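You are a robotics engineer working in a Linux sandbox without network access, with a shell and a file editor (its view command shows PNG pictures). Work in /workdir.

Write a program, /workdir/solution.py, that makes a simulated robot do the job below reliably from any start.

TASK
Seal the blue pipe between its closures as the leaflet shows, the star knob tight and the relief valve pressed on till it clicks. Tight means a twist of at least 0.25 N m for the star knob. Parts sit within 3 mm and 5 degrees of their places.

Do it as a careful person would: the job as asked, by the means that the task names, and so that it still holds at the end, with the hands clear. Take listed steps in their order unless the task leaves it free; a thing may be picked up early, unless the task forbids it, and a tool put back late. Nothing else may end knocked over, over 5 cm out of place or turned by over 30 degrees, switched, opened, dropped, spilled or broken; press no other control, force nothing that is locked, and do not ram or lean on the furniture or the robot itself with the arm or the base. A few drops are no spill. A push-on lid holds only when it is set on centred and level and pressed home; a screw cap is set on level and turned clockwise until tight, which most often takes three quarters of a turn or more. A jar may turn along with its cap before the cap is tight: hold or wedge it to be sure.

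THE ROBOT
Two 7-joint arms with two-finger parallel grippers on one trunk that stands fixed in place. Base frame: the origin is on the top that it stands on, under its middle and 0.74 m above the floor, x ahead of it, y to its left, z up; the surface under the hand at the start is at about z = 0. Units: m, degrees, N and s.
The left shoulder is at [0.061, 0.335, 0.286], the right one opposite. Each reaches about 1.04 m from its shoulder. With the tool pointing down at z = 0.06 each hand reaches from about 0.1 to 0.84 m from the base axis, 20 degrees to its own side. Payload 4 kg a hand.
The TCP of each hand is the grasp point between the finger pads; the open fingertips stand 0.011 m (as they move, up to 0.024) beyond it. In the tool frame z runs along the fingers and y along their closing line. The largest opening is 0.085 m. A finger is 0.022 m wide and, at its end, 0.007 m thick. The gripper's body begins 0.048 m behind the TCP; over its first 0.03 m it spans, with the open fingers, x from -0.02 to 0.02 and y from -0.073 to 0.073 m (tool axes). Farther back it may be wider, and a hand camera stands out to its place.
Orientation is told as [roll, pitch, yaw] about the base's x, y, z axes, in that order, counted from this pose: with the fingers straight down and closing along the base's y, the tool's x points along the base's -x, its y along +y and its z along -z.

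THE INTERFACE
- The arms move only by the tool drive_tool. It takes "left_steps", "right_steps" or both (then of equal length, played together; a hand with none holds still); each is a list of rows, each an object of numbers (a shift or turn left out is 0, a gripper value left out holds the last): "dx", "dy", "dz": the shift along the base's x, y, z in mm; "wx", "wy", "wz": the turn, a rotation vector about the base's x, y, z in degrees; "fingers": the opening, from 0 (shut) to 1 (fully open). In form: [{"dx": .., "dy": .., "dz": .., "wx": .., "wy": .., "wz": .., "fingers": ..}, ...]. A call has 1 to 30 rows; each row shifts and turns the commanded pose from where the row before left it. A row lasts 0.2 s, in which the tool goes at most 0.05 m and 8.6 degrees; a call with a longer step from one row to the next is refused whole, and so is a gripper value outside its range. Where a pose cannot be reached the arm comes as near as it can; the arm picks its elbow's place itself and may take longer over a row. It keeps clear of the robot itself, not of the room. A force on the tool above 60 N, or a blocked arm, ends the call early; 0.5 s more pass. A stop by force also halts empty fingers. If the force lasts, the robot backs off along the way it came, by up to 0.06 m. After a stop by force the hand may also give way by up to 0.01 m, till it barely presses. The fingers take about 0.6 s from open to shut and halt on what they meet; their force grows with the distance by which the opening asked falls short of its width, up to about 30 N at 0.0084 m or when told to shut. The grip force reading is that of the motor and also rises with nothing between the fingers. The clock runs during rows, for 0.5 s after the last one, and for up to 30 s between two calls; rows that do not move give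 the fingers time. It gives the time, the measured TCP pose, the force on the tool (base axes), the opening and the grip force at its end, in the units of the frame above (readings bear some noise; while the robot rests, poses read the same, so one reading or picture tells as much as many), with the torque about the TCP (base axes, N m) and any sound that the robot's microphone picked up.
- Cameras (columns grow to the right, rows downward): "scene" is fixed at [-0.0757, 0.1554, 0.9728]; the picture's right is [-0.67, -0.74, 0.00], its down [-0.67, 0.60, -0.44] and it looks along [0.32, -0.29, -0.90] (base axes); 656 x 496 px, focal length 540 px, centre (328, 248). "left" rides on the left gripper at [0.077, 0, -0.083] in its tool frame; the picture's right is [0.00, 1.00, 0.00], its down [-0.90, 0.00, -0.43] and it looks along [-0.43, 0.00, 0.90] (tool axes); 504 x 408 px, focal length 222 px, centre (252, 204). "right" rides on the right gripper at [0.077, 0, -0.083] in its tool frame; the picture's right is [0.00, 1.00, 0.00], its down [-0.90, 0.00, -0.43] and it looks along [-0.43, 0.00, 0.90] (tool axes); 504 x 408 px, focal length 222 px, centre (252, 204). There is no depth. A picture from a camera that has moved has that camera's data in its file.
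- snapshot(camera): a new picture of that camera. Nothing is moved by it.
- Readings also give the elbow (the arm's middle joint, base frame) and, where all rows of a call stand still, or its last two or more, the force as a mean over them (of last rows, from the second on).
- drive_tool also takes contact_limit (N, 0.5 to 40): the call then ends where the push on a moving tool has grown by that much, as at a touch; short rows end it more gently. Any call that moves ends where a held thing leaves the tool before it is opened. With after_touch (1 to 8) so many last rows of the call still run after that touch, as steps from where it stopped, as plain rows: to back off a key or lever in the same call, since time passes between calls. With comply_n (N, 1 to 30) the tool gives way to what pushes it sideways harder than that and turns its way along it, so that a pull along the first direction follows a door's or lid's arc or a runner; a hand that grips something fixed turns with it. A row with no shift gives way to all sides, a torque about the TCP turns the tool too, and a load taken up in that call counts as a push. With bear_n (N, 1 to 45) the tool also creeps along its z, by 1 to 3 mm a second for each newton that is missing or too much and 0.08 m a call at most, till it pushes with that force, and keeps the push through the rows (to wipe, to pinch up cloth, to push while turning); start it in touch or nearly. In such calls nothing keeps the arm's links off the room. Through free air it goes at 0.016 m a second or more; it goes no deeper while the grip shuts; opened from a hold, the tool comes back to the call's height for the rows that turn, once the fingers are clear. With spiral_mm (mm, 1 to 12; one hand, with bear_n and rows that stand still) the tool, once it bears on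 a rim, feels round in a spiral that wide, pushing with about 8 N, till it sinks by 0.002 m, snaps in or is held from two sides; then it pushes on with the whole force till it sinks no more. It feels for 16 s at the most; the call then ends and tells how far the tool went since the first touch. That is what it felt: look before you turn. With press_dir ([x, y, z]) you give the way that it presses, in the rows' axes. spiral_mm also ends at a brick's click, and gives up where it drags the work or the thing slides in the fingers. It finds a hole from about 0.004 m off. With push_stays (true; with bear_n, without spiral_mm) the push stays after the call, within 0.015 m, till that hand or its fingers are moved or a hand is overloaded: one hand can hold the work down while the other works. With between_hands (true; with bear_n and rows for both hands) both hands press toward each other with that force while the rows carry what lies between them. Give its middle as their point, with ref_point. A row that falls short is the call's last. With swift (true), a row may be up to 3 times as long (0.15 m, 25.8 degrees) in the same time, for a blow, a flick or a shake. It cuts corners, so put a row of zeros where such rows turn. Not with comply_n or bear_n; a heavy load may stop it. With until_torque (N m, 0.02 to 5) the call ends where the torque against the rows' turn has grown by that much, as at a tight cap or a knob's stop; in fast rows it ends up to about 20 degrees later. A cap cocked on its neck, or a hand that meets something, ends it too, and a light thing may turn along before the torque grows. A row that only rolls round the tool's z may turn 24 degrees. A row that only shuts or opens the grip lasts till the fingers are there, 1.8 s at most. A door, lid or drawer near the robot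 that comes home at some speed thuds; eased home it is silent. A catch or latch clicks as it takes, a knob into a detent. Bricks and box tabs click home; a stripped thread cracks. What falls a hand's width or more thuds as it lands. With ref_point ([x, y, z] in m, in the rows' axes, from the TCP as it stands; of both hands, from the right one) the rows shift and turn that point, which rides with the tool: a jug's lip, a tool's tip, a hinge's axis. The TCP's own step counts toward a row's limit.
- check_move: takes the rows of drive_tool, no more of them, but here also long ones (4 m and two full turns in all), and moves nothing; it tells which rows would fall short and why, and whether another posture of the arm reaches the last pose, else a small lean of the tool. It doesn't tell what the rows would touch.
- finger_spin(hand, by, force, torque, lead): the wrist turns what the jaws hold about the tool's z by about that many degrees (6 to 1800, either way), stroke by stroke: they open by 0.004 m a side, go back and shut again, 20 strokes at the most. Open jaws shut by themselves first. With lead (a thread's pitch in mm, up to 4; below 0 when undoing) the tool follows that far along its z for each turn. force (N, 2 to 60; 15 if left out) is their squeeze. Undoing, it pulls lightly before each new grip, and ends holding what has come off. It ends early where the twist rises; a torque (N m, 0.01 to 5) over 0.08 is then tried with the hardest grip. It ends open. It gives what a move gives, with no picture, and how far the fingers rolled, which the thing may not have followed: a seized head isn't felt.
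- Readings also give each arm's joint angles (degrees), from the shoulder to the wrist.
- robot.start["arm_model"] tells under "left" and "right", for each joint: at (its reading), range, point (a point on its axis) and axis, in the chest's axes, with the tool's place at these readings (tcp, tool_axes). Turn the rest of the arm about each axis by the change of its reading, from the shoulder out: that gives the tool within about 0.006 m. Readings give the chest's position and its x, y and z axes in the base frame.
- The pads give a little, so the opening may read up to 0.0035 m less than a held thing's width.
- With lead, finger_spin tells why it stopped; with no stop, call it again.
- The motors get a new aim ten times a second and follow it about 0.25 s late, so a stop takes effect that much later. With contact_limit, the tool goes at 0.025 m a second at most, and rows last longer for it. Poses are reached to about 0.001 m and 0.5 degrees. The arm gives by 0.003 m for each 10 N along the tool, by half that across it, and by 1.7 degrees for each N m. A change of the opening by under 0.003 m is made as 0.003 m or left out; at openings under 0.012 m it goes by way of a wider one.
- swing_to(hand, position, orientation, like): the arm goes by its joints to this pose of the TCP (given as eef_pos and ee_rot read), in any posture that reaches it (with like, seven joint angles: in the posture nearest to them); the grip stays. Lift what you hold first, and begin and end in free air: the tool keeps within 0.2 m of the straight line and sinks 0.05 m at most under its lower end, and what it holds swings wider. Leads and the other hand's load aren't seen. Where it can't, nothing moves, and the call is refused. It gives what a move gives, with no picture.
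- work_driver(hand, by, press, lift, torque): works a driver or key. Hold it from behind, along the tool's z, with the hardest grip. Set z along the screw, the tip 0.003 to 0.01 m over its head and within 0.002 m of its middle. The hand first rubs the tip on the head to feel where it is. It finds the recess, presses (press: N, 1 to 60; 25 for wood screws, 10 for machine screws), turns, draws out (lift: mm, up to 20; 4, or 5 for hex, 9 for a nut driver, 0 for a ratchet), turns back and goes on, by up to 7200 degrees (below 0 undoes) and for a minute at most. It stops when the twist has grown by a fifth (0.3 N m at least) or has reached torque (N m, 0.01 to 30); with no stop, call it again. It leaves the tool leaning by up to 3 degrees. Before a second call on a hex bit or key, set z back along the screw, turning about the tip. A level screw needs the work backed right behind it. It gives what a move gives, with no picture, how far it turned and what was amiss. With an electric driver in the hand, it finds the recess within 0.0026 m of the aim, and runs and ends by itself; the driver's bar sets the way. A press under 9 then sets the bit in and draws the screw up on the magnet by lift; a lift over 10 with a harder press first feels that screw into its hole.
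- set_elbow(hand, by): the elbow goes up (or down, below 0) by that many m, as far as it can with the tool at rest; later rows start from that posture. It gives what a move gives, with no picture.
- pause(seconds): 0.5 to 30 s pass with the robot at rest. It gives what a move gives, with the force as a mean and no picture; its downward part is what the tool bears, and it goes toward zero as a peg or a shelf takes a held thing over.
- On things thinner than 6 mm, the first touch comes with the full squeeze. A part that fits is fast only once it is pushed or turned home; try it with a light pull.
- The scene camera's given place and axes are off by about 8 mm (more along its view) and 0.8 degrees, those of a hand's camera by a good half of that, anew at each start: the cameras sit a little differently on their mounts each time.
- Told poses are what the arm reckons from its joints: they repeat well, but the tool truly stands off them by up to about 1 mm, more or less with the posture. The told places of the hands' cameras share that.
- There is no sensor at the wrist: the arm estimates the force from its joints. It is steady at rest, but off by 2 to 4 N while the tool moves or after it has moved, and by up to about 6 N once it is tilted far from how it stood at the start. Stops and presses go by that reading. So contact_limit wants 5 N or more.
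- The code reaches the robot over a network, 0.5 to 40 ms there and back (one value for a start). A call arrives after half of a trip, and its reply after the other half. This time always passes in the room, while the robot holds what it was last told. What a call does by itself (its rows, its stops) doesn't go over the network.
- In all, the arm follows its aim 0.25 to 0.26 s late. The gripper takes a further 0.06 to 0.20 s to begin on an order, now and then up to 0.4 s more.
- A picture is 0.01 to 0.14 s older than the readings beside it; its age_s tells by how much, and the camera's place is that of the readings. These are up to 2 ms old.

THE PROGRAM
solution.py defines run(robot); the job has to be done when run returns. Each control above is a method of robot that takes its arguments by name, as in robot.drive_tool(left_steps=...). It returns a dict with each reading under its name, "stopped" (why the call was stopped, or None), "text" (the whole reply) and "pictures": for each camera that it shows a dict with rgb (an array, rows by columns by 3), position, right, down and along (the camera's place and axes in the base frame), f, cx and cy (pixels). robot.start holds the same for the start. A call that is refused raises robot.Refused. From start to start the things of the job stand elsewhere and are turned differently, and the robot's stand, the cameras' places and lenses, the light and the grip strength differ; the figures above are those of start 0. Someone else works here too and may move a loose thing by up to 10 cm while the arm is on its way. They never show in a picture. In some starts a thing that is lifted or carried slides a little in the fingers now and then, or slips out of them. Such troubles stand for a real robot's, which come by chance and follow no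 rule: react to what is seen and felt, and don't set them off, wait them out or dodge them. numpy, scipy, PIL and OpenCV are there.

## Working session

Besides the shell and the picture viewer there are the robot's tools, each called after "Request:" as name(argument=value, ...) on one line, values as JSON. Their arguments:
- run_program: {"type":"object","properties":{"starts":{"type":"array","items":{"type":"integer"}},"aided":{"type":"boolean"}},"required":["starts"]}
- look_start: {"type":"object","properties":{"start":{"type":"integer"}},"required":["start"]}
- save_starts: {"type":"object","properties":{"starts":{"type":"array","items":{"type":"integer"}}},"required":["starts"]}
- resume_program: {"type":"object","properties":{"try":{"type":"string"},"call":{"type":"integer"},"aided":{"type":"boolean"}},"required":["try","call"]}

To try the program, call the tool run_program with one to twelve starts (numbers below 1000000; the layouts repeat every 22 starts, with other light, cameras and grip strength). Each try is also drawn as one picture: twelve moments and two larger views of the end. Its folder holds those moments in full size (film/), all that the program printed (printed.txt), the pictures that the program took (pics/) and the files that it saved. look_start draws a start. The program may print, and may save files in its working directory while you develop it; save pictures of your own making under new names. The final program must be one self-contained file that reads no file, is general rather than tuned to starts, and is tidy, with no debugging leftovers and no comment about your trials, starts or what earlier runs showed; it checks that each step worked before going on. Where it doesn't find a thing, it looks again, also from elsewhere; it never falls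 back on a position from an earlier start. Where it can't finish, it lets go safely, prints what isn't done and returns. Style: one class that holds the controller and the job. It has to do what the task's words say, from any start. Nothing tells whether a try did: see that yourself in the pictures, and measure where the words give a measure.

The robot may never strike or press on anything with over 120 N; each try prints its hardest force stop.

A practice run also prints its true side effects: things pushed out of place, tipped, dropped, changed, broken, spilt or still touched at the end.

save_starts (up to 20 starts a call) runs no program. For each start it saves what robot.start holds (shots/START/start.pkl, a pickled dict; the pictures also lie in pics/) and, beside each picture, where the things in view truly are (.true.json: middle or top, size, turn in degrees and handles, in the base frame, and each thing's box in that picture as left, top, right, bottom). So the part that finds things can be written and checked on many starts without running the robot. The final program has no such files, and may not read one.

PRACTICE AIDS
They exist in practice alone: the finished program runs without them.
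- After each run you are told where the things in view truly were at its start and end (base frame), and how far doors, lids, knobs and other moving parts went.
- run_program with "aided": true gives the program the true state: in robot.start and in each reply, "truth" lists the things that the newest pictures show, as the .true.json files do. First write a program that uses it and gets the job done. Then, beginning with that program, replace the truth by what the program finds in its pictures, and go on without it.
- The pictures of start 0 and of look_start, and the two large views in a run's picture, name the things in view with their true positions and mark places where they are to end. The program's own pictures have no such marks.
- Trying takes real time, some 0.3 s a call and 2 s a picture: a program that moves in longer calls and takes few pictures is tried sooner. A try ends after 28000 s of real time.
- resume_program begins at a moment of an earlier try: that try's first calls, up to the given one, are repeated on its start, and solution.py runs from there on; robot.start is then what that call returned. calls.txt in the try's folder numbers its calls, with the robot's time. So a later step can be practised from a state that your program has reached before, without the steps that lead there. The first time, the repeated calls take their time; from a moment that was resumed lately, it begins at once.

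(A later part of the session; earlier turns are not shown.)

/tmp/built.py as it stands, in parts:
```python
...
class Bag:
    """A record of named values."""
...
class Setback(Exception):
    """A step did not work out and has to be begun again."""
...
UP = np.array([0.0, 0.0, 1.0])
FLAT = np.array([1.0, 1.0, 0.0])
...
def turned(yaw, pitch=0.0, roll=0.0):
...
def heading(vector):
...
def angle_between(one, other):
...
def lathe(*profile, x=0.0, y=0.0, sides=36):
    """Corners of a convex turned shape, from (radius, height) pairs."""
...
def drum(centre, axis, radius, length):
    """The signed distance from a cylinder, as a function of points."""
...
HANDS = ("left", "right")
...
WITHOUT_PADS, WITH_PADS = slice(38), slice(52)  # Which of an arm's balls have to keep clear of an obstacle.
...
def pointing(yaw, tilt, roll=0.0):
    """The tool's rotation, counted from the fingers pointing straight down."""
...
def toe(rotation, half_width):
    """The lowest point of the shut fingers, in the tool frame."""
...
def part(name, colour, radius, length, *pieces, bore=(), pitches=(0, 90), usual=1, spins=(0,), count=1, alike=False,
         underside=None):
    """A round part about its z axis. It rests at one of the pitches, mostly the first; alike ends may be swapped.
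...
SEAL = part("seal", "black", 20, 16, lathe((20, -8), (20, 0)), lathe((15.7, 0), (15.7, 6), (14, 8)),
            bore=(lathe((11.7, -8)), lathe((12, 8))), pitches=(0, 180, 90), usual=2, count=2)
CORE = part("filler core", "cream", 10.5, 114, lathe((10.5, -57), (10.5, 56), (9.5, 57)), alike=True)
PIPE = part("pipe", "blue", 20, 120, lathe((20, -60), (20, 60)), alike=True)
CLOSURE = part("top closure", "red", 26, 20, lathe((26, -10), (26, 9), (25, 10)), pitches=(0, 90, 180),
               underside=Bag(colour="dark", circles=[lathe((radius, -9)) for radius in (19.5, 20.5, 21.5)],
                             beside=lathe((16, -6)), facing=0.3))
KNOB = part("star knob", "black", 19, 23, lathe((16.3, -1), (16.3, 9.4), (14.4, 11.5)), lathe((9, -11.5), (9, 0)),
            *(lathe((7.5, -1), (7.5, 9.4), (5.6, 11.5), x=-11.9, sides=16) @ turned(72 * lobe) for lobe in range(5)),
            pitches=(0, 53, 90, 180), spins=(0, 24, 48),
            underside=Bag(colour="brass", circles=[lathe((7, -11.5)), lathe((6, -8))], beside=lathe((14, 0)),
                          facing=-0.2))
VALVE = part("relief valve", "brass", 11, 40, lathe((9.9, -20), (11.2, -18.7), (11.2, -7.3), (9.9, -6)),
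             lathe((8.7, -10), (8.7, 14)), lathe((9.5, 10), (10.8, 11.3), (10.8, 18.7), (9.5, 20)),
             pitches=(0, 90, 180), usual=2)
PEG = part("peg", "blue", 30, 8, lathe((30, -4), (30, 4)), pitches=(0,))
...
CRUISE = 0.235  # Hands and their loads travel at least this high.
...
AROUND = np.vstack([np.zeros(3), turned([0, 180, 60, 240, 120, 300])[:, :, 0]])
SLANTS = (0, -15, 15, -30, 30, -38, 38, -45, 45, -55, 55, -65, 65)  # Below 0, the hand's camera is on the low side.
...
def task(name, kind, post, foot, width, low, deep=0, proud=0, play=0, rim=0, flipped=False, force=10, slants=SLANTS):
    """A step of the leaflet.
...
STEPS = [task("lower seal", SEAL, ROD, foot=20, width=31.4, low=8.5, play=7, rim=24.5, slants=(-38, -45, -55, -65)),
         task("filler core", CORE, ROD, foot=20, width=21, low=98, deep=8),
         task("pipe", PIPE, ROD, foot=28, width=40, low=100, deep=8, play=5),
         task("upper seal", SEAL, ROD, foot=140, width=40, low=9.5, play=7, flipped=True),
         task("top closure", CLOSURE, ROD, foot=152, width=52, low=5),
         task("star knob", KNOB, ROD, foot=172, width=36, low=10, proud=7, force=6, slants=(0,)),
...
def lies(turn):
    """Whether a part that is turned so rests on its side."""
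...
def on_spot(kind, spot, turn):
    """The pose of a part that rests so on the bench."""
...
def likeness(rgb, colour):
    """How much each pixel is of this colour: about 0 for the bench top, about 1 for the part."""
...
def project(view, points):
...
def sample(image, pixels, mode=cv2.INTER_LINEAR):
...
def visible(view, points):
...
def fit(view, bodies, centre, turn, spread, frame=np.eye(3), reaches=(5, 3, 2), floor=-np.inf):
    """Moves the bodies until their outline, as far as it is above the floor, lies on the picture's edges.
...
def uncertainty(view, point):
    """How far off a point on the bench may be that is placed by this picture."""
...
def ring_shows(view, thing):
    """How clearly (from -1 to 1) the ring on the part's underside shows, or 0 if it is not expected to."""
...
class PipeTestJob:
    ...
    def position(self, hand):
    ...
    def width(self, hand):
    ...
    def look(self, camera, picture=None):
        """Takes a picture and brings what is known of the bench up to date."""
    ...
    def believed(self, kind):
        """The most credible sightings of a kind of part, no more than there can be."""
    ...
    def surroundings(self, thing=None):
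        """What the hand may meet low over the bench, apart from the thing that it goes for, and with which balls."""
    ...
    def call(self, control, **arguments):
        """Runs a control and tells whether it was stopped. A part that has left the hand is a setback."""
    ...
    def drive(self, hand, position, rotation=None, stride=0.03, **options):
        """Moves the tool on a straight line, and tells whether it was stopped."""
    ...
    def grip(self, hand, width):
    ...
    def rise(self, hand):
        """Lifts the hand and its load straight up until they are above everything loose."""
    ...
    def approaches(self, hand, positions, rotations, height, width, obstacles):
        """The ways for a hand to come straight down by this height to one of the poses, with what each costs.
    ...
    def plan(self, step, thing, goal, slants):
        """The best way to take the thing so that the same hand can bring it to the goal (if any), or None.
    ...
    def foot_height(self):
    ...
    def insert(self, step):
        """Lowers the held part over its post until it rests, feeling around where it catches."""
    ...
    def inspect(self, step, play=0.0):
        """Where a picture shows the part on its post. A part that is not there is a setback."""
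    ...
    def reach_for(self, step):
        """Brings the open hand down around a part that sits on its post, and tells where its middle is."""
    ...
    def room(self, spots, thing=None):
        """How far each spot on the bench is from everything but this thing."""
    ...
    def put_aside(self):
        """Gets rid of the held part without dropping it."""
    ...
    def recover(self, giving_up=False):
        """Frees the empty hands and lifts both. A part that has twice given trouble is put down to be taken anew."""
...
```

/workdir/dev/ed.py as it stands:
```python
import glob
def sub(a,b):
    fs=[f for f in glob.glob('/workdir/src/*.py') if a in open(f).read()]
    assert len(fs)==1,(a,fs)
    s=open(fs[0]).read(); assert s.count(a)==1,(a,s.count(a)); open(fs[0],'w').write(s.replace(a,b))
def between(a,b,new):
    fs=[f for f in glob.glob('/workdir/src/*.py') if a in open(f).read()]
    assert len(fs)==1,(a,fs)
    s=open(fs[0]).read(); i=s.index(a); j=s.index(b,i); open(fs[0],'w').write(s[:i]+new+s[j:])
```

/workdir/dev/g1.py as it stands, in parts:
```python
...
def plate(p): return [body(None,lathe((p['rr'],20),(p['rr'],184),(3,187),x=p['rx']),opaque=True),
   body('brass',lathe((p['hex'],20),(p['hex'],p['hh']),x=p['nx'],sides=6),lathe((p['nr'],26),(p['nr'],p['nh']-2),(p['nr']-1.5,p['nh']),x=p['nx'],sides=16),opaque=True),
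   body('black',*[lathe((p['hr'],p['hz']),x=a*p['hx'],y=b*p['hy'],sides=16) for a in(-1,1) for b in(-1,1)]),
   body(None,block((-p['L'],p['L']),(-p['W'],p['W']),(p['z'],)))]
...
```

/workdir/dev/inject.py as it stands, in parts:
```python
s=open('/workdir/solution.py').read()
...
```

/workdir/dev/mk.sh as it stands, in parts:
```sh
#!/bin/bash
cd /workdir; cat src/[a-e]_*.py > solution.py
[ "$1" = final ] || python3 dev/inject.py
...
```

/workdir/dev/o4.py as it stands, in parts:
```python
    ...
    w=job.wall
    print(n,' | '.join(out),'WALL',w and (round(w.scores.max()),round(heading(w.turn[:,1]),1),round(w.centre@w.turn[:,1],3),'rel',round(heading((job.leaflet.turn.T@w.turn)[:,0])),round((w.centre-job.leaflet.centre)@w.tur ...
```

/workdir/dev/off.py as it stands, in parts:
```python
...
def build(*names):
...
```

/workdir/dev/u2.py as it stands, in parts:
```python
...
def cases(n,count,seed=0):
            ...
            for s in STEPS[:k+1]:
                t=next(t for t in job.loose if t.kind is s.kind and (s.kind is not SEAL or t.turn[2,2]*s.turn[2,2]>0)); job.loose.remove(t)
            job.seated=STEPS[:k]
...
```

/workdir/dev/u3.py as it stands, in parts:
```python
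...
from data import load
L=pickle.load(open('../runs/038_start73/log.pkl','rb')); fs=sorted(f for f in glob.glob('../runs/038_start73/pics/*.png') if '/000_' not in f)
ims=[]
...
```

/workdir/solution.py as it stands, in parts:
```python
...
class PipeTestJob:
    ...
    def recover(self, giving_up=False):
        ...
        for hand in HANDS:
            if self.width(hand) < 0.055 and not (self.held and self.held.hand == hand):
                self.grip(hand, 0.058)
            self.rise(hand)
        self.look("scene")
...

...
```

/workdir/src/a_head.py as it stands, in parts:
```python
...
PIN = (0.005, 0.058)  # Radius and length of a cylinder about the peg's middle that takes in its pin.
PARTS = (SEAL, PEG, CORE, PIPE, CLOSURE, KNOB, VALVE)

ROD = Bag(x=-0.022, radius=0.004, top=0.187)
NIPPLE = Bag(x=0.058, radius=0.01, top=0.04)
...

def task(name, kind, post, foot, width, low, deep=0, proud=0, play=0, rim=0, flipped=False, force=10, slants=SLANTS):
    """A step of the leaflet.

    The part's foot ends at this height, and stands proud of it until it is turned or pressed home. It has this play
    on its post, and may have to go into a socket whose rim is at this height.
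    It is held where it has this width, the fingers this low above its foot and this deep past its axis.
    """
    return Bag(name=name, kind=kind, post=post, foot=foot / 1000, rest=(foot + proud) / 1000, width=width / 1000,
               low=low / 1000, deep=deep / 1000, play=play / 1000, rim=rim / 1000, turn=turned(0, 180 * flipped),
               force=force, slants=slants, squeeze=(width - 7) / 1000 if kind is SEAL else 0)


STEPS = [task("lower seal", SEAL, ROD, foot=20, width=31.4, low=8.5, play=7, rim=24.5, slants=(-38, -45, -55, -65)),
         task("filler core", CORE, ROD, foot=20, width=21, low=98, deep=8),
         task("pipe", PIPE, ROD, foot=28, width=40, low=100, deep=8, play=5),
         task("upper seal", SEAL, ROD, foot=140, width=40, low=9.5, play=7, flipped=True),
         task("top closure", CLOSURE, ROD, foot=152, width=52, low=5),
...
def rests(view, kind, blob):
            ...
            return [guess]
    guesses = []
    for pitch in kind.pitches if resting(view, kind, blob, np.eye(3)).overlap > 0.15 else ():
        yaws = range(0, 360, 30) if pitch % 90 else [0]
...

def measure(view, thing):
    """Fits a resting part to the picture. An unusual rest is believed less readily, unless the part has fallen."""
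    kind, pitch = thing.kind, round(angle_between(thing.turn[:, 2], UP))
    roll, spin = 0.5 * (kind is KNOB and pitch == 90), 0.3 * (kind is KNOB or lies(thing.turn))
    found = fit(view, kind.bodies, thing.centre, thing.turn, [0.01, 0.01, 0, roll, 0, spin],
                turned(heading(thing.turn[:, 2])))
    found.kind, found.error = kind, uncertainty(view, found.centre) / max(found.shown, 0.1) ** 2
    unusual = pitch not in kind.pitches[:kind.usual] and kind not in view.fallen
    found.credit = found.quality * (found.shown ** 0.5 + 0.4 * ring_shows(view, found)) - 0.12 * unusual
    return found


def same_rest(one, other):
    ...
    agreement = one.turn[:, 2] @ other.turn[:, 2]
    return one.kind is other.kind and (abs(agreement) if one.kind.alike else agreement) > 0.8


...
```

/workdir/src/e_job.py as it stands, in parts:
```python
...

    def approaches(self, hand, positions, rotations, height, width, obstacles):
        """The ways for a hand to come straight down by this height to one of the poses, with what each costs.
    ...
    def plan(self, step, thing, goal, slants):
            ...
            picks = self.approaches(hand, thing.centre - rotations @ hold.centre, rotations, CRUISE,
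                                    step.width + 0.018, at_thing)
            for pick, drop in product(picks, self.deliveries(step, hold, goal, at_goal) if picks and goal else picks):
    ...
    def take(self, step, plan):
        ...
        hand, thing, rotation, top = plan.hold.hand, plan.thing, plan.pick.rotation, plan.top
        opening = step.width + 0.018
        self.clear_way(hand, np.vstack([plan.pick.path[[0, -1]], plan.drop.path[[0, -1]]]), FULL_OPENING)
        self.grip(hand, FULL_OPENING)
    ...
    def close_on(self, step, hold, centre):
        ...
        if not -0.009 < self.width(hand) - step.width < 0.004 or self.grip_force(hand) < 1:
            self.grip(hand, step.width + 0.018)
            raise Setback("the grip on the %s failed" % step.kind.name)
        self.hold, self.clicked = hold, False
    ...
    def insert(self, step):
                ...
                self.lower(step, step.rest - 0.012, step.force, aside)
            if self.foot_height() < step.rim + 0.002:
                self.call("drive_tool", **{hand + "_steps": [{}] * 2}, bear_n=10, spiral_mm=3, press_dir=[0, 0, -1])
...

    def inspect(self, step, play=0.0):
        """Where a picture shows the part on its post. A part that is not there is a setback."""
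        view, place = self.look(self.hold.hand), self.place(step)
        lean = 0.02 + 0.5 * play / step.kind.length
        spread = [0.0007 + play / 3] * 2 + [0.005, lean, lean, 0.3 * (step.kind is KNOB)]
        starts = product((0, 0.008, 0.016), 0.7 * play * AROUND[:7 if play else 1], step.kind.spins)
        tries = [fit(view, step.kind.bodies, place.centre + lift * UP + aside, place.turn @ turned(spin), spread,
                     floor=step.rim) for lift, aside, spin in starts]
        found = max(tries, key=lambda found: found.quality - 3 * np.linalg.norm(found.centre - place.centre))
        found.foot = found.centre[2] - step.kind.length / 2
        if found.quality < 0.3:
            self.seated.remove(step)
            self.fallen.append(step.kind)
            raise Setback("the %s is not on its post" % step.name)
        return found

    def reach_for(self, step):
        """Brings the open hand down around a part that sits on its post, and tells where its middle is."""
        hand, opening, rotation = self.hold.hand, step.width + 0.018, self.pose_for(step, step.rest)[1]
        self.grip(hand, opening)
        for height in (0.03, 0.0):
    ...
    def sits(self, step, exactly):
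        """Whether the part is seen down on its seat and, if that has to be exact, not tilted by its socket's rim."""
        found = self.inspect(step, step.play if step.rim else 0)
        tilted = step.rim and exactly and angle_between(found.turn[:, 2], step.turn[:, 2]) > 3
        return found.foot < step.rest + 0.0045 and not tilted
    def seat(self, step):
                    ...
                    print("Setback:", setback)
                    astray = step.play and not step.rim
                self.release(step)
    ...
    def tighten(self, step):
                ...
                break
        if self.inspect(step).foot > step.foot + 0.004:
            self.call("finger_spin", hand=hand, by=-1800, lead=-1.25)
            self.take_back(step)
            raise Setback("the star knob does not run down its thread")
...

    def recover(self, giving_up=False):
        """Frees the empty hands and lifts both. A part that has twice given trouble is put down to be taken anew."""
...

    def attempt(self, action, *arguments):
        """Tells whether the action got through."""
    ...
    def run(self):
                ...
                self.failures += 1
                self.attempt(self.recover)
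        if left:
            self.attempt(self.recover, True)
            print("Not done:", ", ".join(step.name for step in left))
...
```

```bash
cd /workdir/dev; cat > u4.py <<'E'
from off import *
from replay import replay
import collections
g=build('a_head','b_robot','c_see','d_move','e_job'); globals().update({k:v for k,v in g.items() if k[0]!='_'})
def insp(job,view,step,floor):
    place=job.place(step); spread=[0.0007]*2+[0.005,.02,.02,.3*(step.kind is KNOB)]
    tries=[fit(view,step.kind.bodies,place.centre+lift*UP,place.turn@turned(spin),spread,floor=floor) for lift,spin in product((0,.008,.016),step.kind.spins)]
    f=max(tries,key=lambda f:f.quality-3*np.linalg.norm(f.centre-place.centre)); return round(float(f.quality),2),round(1000*float(f.centre[2]-place.centre[2]),1)
def share(view,t):
    pts=t.centre*FLAT+lathe((40,0)); vis=visible(view,pts)
    d=likeness(sample(view.rgb,project(view,pts)),'dark')[vis]
    return (np.percentile(d,35) if vis.sum()>3 else 0),vis.mean()
for run in sys.argv[1:]:
    S=[]; last=0
    for job,e,v in replay('../runs/'+run,None,g):
        for t in job.loose:
            if getattr(t,'view',0) is v: S.append((round(float(share(v,t)[0]),2),round(share(v,t)[1],1),t.kind.name,e['n'],e['cam']))
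        k=e['seated']
        if k>last and e['cam']!='scene':
            last=k; out=''
            if k==4: out='upper seal THERE %s %s'%(insp(job,v,STEPS[3],0),insp(job,v,STEPS[3],.148))
            if k<7:
                job.seated=STEPS[:k+1]; v2=job.look(e['cam'],e['pic']); st=STEPS[k]
                out+=' absent %s %s'%(st.name,insp(job,v2,st,st.rim))+(' %s'%(insp(job,v2,st,.148),) if k==3 else '')
            print(run,out)
    print(run,sorted(S)[::-1][:5],flush=True)
E
export OMP_NUM_THREADS=1 OPENBLAS_NUM_THREADS=1; (python3 u4.py 038_start73 036_start47 034_start23 034_start4 029_start28 029_start12 > /tmp/a.txt & python3 u4.py 038_start56 036_start49 034_start24 034_start26 029_start30 025_start18 > /tmp/b.txt; wait); cat /tmp/a.txt /tmp/b.txt | sed 's/np.float64//g' | sort -k2,4
```

```text
025_start18 
029_start28 
034_start23 
034_start24 
034_start26 
034_start4 
038_start56 
025_start18  absent filler core (0.0, 0.1)
029_start12  absent filler core (0.01, -0.1)
029_start28  absent filler core (0.0, -0.0)
029_start30  absent filler core (0.01, 4.1)
034_start23  absent filler core (0.03, -1.4)
034_start24  absent filler core (0.0, 0.0)
034_start26  absent filler core (0.0, 0.0)
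034_start4  absent filler core (0.0, 0.0)
036_start47  absent filler core (0.0, 0.0)
036_start49  absent filler core (0.0, 0.2)
038_start56  absent filler core (0.0, 0.1)
038_start73  absent filler core (0.0, -1.0)
025_start18  absent pipe (0.0, -0.0)
029_start28  absent pipe (0.0, 0.0)
036_start49  absent pipe (0.0, -0.0)
038_start73  absent pipe (0.0, -0.4)
034_start23  absent pipe (0.01, 3.7)
038_start56  absent pipe (0.01, -0.1)
034_start4  absent pipe (0.02, -1.9)
029_start12  absent pipe (0.03, -4.5)
029_start30  absent pipe (0.03, -0.6)
034_start24  absent pipe (0.07, -2.0)
036_start47  absent pipe (0.1, -6.6)
034_start26  absent pipe (0.15, -2.3)
025_start18  absent relief valve (0.2, 3.2)
029_start28  absent relief valve (0.16, 1.6)
034_start23  absent relief valve (0.19, 2.7)
034_start24  absent relief valve (0.16, 1.4)
034_start26  absent relief valve (0.19, -1.6)
034_start4  absent relief valve (0.18, 0.1)
036_start47  absent relief valve (0.0, 0.0)
036_start49  absent relief valve (0.2, -4.8)
038_start56  absent relief valve (0.18, -1.6)
025_start18  absent star knob (0.1, 19.2)
029_start12  absent star knob (0.03, 0.7)
029_start28  absent star knob (0.11, 8.1)
029_start30  absent star knob (0.1, 13.6)
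034_start23  absent star knob (0.05, 6.1)
034_start24  absent star knob (0.06, 2.9)
034_start26  absent star knob (0.05, 0.9)
034_start4  absent star knob (0.05, 0.8)
036_start47  absent star knob (0.06, 2.2)
036_start49  absent star knob (0.03, 2.8)
038_start56  absent star knob (0.09, 0.6)
025_start18  absent upper seal (0.21, 5.6) (0.07, 2.1)
029_start12  absent upper seal (0.48, -8.8) (0.13, 10.6)
029_start28  absent upper seal (0.21, 6.3) (0.06, 6.6)
029_start30  absent upper seal (0.27, 7.0) (0.12, 6.5)
034_start23  absent upper seal (0.07, -3.0) (0.02, 0.0)
034_start24  absent upper seal (0.47, -9.2) (0.14, 6.0)
034_start26  absent upper seal (0.12, 3.1) (0.08, 9.0)
034_start4  absent upper seal (0.13, 2.2) (0.11, 4.1)
036_start47  absent upper seal (0.26, 5.1) (0.04, 1.3)
036_start49  absent upper seal (0.26, 7.3) (0.13, 7.8)
038_start56  absent upper seal (0.5, -8.9) (0.15, 9.4)
038_start73  absent upper seal (0.16, -0.6) (0.14, 6.1)
034_start26 [(0.49, (0.5), 'top closure', 39, 'left'), (0.48, (0.7), 'relief valve', 59, 'left'), (0.42, (1.0), 'top closure', 46, 'right'), (0.42, (1.0), 'top closure', 28, 'right'), (0.42, (0.6), 'relief valve', 60, 'left')]
034_start4 [(0.52, (0.7), 'top closure', 34, 'left'), (0.49, (1.0), 'top closure', 26, 'right'), (0.49, (1.0), 'top closure', 17, 'right'), (0.49, (1.0), 'top closure', 16, 'right'), (0.47, (1.0), 'top closure', 25, 'right')]
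038_start73 [(0.53, (1.0), 'star knob', 38, 'left'), (0.4, (0.6), 'star knob', 54, 'left'), (0.36, (1.0), 'star knob', 37, 'left'), (0.35, (0.8), 'relief valve', 60, 'left'), (0.32, (1.0), 'seal', 38, 'left')]
034_start24 [(0.6, (1.0), 'pipe', 4, 'left'), (0.56, (1.0), 'top closure', 45, 'left'), (0.52, (0.8), 'pipe', 3, 'left'), (0.51, (0.8), 'pipe', 6, 'left'), (0.49, (0.8), 'pipe', 2, 'left')]
029_start28 [(0.69, (0.7), 'relief valve', 71, 'right'), (0.68, (0.9), 'star knob', 44, 'left'), (0.67, (0.9), 'top closure', 53, 'left'), (0.57, (0.9), 'star knob', 38, 'left'), (0.52, (0.8), 'relief valve', 78, 'right')]
034_start23 [(0.72, (0.5), 'relief valve', 52, 'left'), (0.56, (0.9), 'top closure', 52, 'left'), (0.49, (0.6), 'pipe', 24, 'scene'), (0.46, (0.9), 'relief valve', 51, 'left'), (0.42, (1.0), 'star knob', 50, 'left')]
029_start12 [(0.74, (0.8), 'seal', 64, 'scene'), (0.48, (0.6), 'relief valve', 64, 'scene'), (0.47, (1.0), 'relief valve', 86, 'scene'), (0.47, (1.0), 'relief valve', 84, 'scene'), (0.47, (1.0), 'relief valve', 80, 'scene')]
036_start49 [(0.83, (0.5), 'seal', 9, 'scene'), (0.55, (1.0), 'pipe', 13, 'right'), (0.55, (0.1), 'pipe', 23, 'right'), (0.5, (0.8), 'pipe', 12, 'right'), (0.45, (0.9), 'top closure', 50, 'left')]
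038_start56 [(0.89, (0.7), 'star knob', 46, 'left'), (0.62, (1.0), 'top closure', 42, 'left'), (0.47, (0.6), 'relief valve', 29, 'right'), (0.46, (1.0), 'relief valve', 28, 'right'), (0.43, (1.0), 'relief valve', 21, 'right')]
025_start18 [(0.89, (0.8), 'seal', 34, 'right'), (0.69, (1.0), 'seal', 13, 'right'), (0.61, (1.0), 'star knob', 12, 'right'), (0.6, (1.0), 'seal', 12, 'right'), (0.6, (0.5), 'pipe', 31, 'right')]
036_start47 [(1.02, (1.0), 'top closure', 40, 'right'), (0.82, (0.7), 'relief valve', 31, 'right'), (0.64, (1.0), 'relief valve', 30, 'right'), (0.6, (0.9), 'seal', 31, 'right'), (0.55, (0.7), 'top closure', 31, 'right')]
029_start30 [(1.83, (0.3), 'star knob', 90, 'right'), (1.32, (0.4), 'top closure', 14, 'left'), (0.76, (1.0), 'filler core', 29, 'left'), (0.67, (0.9), 'star knob', 29, 'left'), (0.66, (1.0), 'filler core', 21, 'left')]
025_start18 upper seal THERE (0.54, -0.9) (0.72, -1.0) absent top closure (0.0, 0.0)
029_start12 upper seal THERE (0.56, -0.7) (0.84, -1.0) absent top closure (0.0, 0.0)
029_start28 upper seal THERE (0.63, -1.4) (0.66, -1.6) absent top closure (0.0, 0.0)
029_start30 upper seal THERE (0.63, -0.5) (0.68, -0.8) absent top closure (0.0, 0.0)
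034_start23 upper seal THERE (0.63, -1.5) (0.67, -1.7) absent top closure (0.0, 0.0)
034_start24 upper seal THERE (0.68, -0.9) (0.66, -1.0) absent top closure (0.0, 0.0)
034_start26 upper seal THERE (0.63, -0.6) (0.66, -1.1) absent top closure (0.0, 0.0)
034_start4 upper seal THERE (0.67, -0.4) (0.67, -1.0) absent top closure (0.0, 0.0)
036_start47 upper seal THERE (0.57, -0.8) (0.71, -1.1) absent top closure (0.0, 0.0)
036_start49 upper seal THERE (0.54, -0.1) (0.67, -0.2) absent top closure (0.0, 0.0)
038_start56 upper seal THERE (0.56, -0.5) (0.69, -0.7) absent top closure (0.0, 0.0)
038_start73 upper seal THERE (0.29, 1.9) (0.43, 0.0) absent top closure (0.0, 0.0)
```

```bash
cd /workdir/dev; sed -i 's/t=next(t for t in job.loose if t.kind is s.kind and (s.kind is not SEAL or t.turn\[2,2\]\*s.turn\[2,2\]>0))/t=max((t for t in job.loose if t.kind is s.kind),key=lambda t:t.turn[2,2]*s.turn[2,2])/' u2.py; cat > u5.py <<'E'
from u2 import *
C=[(5,15),(5,42),(12,4),(12,29),(12,39),(17,36),(17,42),(17,45),(17,46),(2,1),(2,21)]
def all_cases():
    for n,i in C:
        for j,c in enumerate(cases(n,12)):
            if j==i: yield (n,i),*c; break
    job=scene(g,12); job.loose=[t for t in job.loose if t.kind is not SEAL]
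    t=on_spot(SEAL,np.array([-.016,.123,0]),turned(0,180)); t.error=.002; job.loose.append(t); yield (56,0),job,0,STEPS[3],t
if __name__=='__main__':
  for c,job,k,st,thing in all_cases():
    out=[]
    # smaller opening
    old=job.approaches
    for less in (.008,.012):
        job.approaches=lambda h,p,r,ht,w,o:old(h,p,r,ht,w-less,o)
        out.append(any(job.plan(st,thing,None,[s]) for s in SLANTS))
    job.approaches=old
    # side push
    obstacles=job.surroundings(thing)+[(drum(thing.centre,UP,st.kind.radius-.002,st.kind.length),WITH_PADS)]; res=[]
    for a in range(0,360,30):
        way=turned(a)[:,0]; gain=job.room(thing.centre+np.linspace(.01,.05,5)[:,None]*way,thing)
        if gain.min()<st.kind.radius: continue
        rot=pointing(*(x.ravel() for x in np.meshgrid(a+np.arange(0,360,30),(0,-20,20,-35,35,-50,50))))
        toes=np.array([r@toe(r,.011) for r in rot]); n=0
        for hand in HANDS:
            n+=len(job.approaches(hand,thing.centre*FLAT-way*(st.kind.radius+.015)+.004*UP-toes,rot,CRUISE,0,obstacles))
        if n:
            t2=Bag(**vars(thing)); t2.centre=thing.centre+.04*way; job.loose=[t2 if t is thing else t for t in job.loose]
            res.append((a,n,round(1000*gain[-1]),any(job.plan(st,t2,None,[s]) for s in SLANTS))); job.loose=[thing if t is t2 else t for t in job.loose]
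    rot=pointing(*(x.ravel() for x in np.meshgrid(np.arange(0,360,15),(0,-20,20,-35,35,-50,50)))); toes=np.array([r@toe(r,.007) for r in rot])
    top=sum(len(job.approaches(hand,thing.centre+st.kind.length/2*UP-toes,rot,CRUISE,0,job.surroundings(thing))) for hand in HANDS)
    print(c,st.name,(1000*thing.centre).round(),out,'top',top,res,flush=True)
E
time python3 u5.py
```

```text
(5, 15) upper seal [97.  9.  8.] [False, False] top 0 []
(5, 42) star knob [231.  60.  12.] [False, False] top 193 []
(12, 4) lower seal [65. 62.  8.] [False, False] top 45 [(300, 22, 32, False), (330, 14, 35, True)]
(12, 29) top closure [109.  16.  10.] [False, False] top 12 [(90, 13, 34, False)]
(12, 39) star knob [100.  13.  11.] [False, False] top 0 [(120, 13, 33, False)]
(17, 36) star knob [92. 13. 12.] [False, False] top 0 [(270, 14, 40, True)]
(17, 42) star knob [80. 15. 12.] [False, False] top 0 []
(17, 45) star knob [33. 76. 12.] [False, False] top 12 [(330, 14, 31, False)]
(17, 46) star knob [66. 64. 12.] [False, False] top 74 [(150, 25, 31, True), (300, 12, 33, False), (330, 6, 56, True)]
(2, 1) upper seal [ 66. 249.   8.] [False, False] top 2 [(0, 3, 39, False)]
(2, 21) lower seal [ 79. -25.   8.] [False, False] top 0 []
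(56, 0) upper seal [-16. 123.   8.] [True, True] top 132 [(0, 40, 68, True), (30, 22, 65, True), (60, 17, 39, True), (150, 40, 39, True), (180, 31, 65, True), (210, 51, 55, True), (240, 52, 30, True), (300, 62, 20, True), (330, 28, 42, True)]
real	0m56.801s
user	0m55.923s
sys	0m1.068s
```

```bash
cd /workdir/dev; cat > /tmp/e1.py <<'E'
import sys; sys.path.insert(0,'/workdir/dev')
from ed import *
# 1: hidden part of the upper seal
sub('''def task(name, kind, post, foot, width, low, deep=0, proud=0, play=0, rim=0, flipped=False, force=10, slants=SLANTS):
    """A step of the leaflet.

    The part's foot ends at this height, and stands proud of it until it is turned or pressed home. It has this play
    on its post, and may have to go into a socket whose rim is at this height.
    It is held where it has this width, the fingers this low above its foot and this deep past its axis.
    """
    return Bag(name=name, kind=kind, post=post, foot=foot / 1000, rest=(foot + proud) / 1000, width=width / 1000,
               low=low / 1000, deep=deep / 1000, play=play / 1000, rim=rim / 1000, turn=turned(0, 180 * flipped),
               force=force, slants=slants, squeeze=(width - 7) / 1000 if kind is SEAL else 0)
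''','''def task(name, kind, post, foot, width, low, deep=0, proud=0, play=0, sunk=0, catches=False, flipped=False, force=10,
         slants=SLANTS):
    """A step of the leaflet.

    The part's foot ends at this height, and stands proud of it until it is turned or pressed home. It has this play
    on its post, and is sunk this far into a socket, on whose rim it may catch.
    It is held where it has this width, the fingers this low above its foot and this deep past its axis.
    """
    return Bag(name=name, kind=kind, post=post, foot=foot / 1000, rest=(foot + proud) / 1000, width=width / 1000,
               low=low / 1000, deep=deep / 1000, play=play / 1000, rim=(foot + sunk) / 1000 if sunk else 0,
               catches=catches, turn=turned(0, 180 * flipped), force=force, slants=slants,
               squeeze=(width - 7) / 1000 if kind is SEAL else 0)
''')
sub('''low=8.5, play=7, rim=24.5, slants=(-38, -45, -55, -65)),''','''low=8.5, play=7, sunk=4.5, catches=True,
              slants=(-38, -45, -55, -65)),''')
sub('''low=9.5, play=7, flipped=True''','''low=9.5, play=7, sunk=8, flipped=True''')
sub('''if self.foot_height() < step.rim + 0.002:''','''if step.catches and self.foot_height() < step.rim + 0.002:''')
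sub('''step.play if step.rim else 0)
        tilted = step.rim and''','''step.play * step.catches)
        tilted = step.catches and''')
sub('''astray = step.play and not step.rim''','''astray = step.play and not step.catches''')
# 2: second look
between('''    def inspect(self''','''    def reach_for(self''','''    def inspect(self, step, play=0.0):
        """Where a picture shows the part on its post, if need be from higher up. A part not there is a setback."""
        hand, lean = self.hold.hand, 0.02 + 0.5 * play / step.kind.length
        spread = [0.0007 + play / 3] * 2 + [0.005, lean, lean, 0.3 * (step.kind is KNOB)]
        starts = list(product((0, 0.008, 0.016), 0.7 * play * AROUND[:7 if play else 1], step.kind.spins))
        for attempt in range(3):
            if attempt:
                self.drive(hand, self.position(hand) + 0.03 * UP, stride=0.01)
            view, place = self.look(hand), self.place(step)
            tries = [fit(view, step.kind.bodies, place.centre + lift * UP + aside, place.turn @ turned(spin), spread,
                         floor=step.rim) for lift, aside, spin in starts]
            found = max(tries, key=lambda found: found.quality - 3 * np.linalg.norm(found.centre - place.centre))
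            found.foot = found.centre[2] - step.kind.length / 2
            if found.quality > 0.3:
                return found
        self.seated.remove(step)
        self.fallen.append(step.kind)
        raise Setback("the %s is not on its post" % step.name)

''')
sub('''step.foot + 0.004:
            self.call("finger_spin", hand=hand, by=-1800''','''step.foot + 0.004:
            self.reach_for(step)
            self.call("finger_spin", hand=hand, by=-1800''')
# 4, 7: floor test, leaning parts
sub('''def measure(view, thing):
    """Fits a resting part to the picture. An unusual rest is believed less readily, unless the part has fallen."""
    kind, pitch = thing.kind, round(angle_between(thing.turn[:, 2], UP))
    roll, spin = 0.5 * (kind is KNOB and pitch == 90), 0.3 * (kind is KNOB or lies(thing.turn))
    found = fit(view, kind.bodies, thing.centre, thing.turn, [0.01, 0.01, 0, roll, 0, spin],
                turned(heading(thing.turn[:, 2])))
    found.kind, found.error = kind, uncertainty(view, found.centre) / max(found.shown, 0.1) ** 2
    unusual = pitch not in kind.pitches[:kind.usual] and kind not in view.fallen
    found.credit = found.quality * (found.shown ** 0.5 + 0.4 * ring_shows(view, found)) - 0.12 * unusual
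    return found
''','''def beyond_edge(view, point):
    """Whether the picture shows more of the dark floor than of the bench top around this point."""
    around = point * FLAT + lathe((40, 0))
    return np.mean(visible(view, around) & (likeness(sample(view.rgb, project(view, around)), "dark") > 1.4)) > 0.5


def measure(view, thing):
    """Fits a resting part to the picture.

    An unusual rest is believed less readily unless the part has fallen, and so is leaning on something.
    """
    kind, pitch = thing.kind, round(angle_between(thing.turn[:, 2], UP))
    leans = pitch not in kind.pitches
    roll, spin = 0.5 * (kind is KNOB and pitch == 90), 0.3 * (kind is KNOB or lies(thing.turn))
    found = fit(view, kind.bodies, thing.centre, thing.turn, [0.01, 0.01, 0, roll, 0.15 * leans, spin],
                turned(heading(thing.turn[:, 2])))
    found.kind, found.error = kind, uncertainty(view, found.centre) / max(found.shown, 0.1) ** 2
    unusual = leans or pitch not in kind.pitches[:kind.usual] and kind not in view.fallen
    found.credit = found.quality * (found.shown ** 0.5 + 0.4 * ring_shows(view, found)) - 0.12 * unusual
    found.credit -= 0.5 * beyond_edge(view, found.centre)
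    return found
''')
sub('''    guesses = []
    for pitch in kind.pitches if resting''','''    guesses, pitches = [], kind.pitches + LEANS * (kind in view.fallen and not kind.slender)
    for pitch in pitches if resting''')
sub('''PARTS = (SEAL, PEG, CORE, PIPE, CLOSURE, KNOB, VALVE)
''','''PARTS = (SEAL, PEG, CORE, PIPE, CLOSURE, KNOB, VALVE)
LEANS = (35, 60, 120, 145)  # About such are the pitches of a short part that fell and leans on something.
''')
sub('''    return one.kind is other.kind and (abs(agreement) if one.kind.alike else agreement) > 0.8
''','''    alike = one.kind is other.kind and lies(one.turn) == lies(other.turn)
    return alike and (abs(agreement) if one.kind.alike else agreement) > 0.8
''')
# 5, 6
sub('''    def approaches(self''','''    def opening(self, step):
        """How wide the fingers are as they come down around a part. After failures they make do with less room."""
        return step.width + (0.018 if self.failures < 2 else 0.01)

    def approaches(self''')
sub('''                                    step.width + 0.018, at_thing)''','''                                    self.opening(step), at_thing)''')
sub('''        opening = step.width + 0.018
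        self.clear_way''','''        opening = self.opening(step)
        self.clear_way''')
sub('''            self.grip(hand, step.width + 0.018)
            raise Setback("the grip''','''            self.grip(hand, self.opening(step))
            raise Setback("the grip''')
sub('''hand, opening, rotation = self.hold.hand, step.width + 0.018, self''','''hand, opening, rotation = self.hold.hand, self.opening(step), self''')
between('''    def recover(self''','''    def attempt(self''','''    def recover(self, step, giving_up=False):
        """Frees the empty hands, lifts both and doubts what was seen of the step's part.

        A held part that has twice given trouble is put down to be taken anew.
        """
        for hand in HANDS:
            if self.width(hand) < self.opening(step) - 0.003 and not (self.held and self.held.hand == hand):
                self.grip(hand, self.opening(step))
            self.rise(hand)
        self.look("scene")
        for thing in self.believed(step.kind):
            thing.error = max(thing.error, 0.005)
        if self.held:
            self.held.setbacks += 1
            if giving_up or self.held.setbacks > 1:
                self.put_aside()

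''')
sub('''self.attempt(self.recover)''','''self.attempt(self.recover, left[0])''')
sub('''self.attempt(self.recover, True)''','''self.attempt(self.recover, left[0], True)''')
E
python3 /tmp/e1.py; ./mk.sh; grep -n "step.rim\|0.018" ../src/*.py | cut -c1-170; cat z_edge.py
```

```text
../src/a_head.py:138:    side = [(0, half + 0.012, tip - 0.046, 0.016), (0, half + 0.016, tip - 0.064, 0.018), (0, 0.046, -0.075, 0.02),
../src/e_job.py:14:        return step.width + (0.018 if self.failures < 2 else 0.01)
../src/e_job.py:205:            if step.catches and self.foot_height() < step.rim + 0.002:
../src/e_job.py:226:                         floor=step.rim) for lift, aside, spin in starts]
../src/e_job.py:480:        self.grip(taker, step.width + 0.018)
../src/e_job.py:490:            self.grip(giver, held.step.width + 0.018)

# ---- test: lay each part on its side, then nudge it
_DONE=set()
_old_fetch=PipeTestJob.fetch
def _tr(s,step,what): print('  TRUTH',what,[(x['name'],x['centre'],x.get('tilt')) for x in _LOG[-1]['truth'] or [] if x['name']==_NAMES[step.kind.name]])
def _fetch(s,step):
    if step.name not in _DONE:
        _DONE.add(step.name); s.survey([step.kind])
        things=[t for t in s.believed(step.kind) if step.kind.alike or t.turn[2]@step.turn[2]>-.5]
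        if things and not lies(things[0].turn):
            for spot,yaw in product(s.free_spots()[:6],range(0,360,45)):
                goal=on_spot(step.kind,spot,turned(yaw,90)); plan=s.plan(step,things[0],goal,(55,-55) if not step.kind.slender else (65,-65,55,-55))
                if plan:
                    s.take(step,plan); s.put_down(step,goal); s.fallen.append(step.kind); break
            else: print('  TRUTH no way to lay it')
        s.survey([step.kind]); things=[t for t in s.believed(step.kind) if lies(t.turn)]
        _tr(s,step,'before')
        if things:
            s.nudge(step,things[0]); s.survey([step.kind]); _tr(s,step,'after')
    _old_fetch(s,step)
PipeTestJob.fetch=_fetch
```

```bash
cd /workdir/dev; cat > /tmp/e2.py <<'E'
import sys; sys.path.insert(0,'/workdir/dev')
from ed import *
sub('''            if self.width(hand) < self.opening(step) - 0.003 and not (self.held and self.held.hand == hand):
                self.grip(hand, self.opening(step))
''','''            if self.width(hand) < 0.055 and not (self.held and self.held.hand == hand):
                self.grip(hand, 0.058)
''')
sub('''    found.kind, found.error = kind, uncertainty(view, found.centre) / max(found.shown, 0.1) ** 2
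    unusual''','''    if leans:
        before, after = (kind.corners @ np.c_[thing.turn[2], found.turn[2]]).min(0)
        found.centre = at_height(view, project(view, found.centre), thing.centre[2] + before - after)
    found.kind, found.error = kind, uncertainty(view, found.centre) / max(found.shown, 0.1) ** 2
    unusual''')
E
python3 /tmp/e2.py; cat > z_lean.py <<'E'

# ---- test: lean each short part on the plate's edge; skip tightening
_DONE=set(); _G=np.random.default_rng(1)
_old_fetch=PipeTestJob.fetch
def _tr(s,step,what): print('  TRUTH',what,[(x['name'],x['centre'],x.get('tilt')) for x in _LOG[-1]['truth'] or [] if x['name']==_NAMES[step.kind.name]])
def _fetch(s,step):
    if step.name not in _DONE and not step.kind.slender:
        _DONE.add(step.name); s.survey([step.kind]); G=np.random.default_rng([int(abs(s.plate.centre).sum()*1e3),STEPS.index(step)])
        things=[t for t in s.believed(step.kind) if t.turn[2]@step.turn[2]>.9]
        if things:
            flip=G.random()<.4
            if flip: s.take(step,s.plan(step,things[0],None,SLANTS)); s.hand_over(inverted(step))
            st=inverted(step) if flip else step
            for _ in range(30):
                out=G.uniform(.002,.009)*(1 if step.kind is not CLOSURE else 1.6); sg=G.choice([-1,1])
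                local=(G.uniform(-.07,.07),sg*(.045+out),PLATE_TOP) if G.random()<.7 else (sg*(.08+out),G.uniform(-.035,.035),PLATE_TOP)
                goal=on_spot(step.kind,s.plate.centre+s.plate.turn@local,st.turn)
                if np.linalg.norm((goal.centre-s.on_post(ROD,0))[:2])<.055 or np.linalg.norm((goal.centre-s.on_post(NIPPLE,0))[:2])<.04: continue
                if flip:
                    if not s.deliveries(st,s.held,goal,s.surroundings()): continue
                else:
                    plan=s.plan(step,things[0],goal,SLANTS)
                    if not plan: continue
                    s.take(step,plan)
                s.fallen.append(step.kind); s.put_down(st,goal); s.loose=[t for t in s.loose if np.linalg.norm(t.centre-goal.centre)>.04]; s.search_around=goal.centre; break
            else: print('  TRUTH no way to lean it')
        if s.held: s.put_aside()
        s.survey([step.kind]); _tr(s,step,'leaning'); print('  TRUTH seen',[((1000*t.centre).round(),round(angle_between(t.turn[:,2],UP)),round(t.credit,2)) for t in s.believed(step.kind)])
    _old_fetch(s,step)
PipeTestJob.fetch=_fetch
def _tighten(s,step): raise SystemExit
PipeTestJob.tighten=_tighten
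_run2=_run
def _run(robot):
    try: _run2(robot)
    except SystemExit: print('TEST COMPLETE')
E
./mk.sh; cat z_lean.py >> ../solution.py
```

```text
(no output)
```

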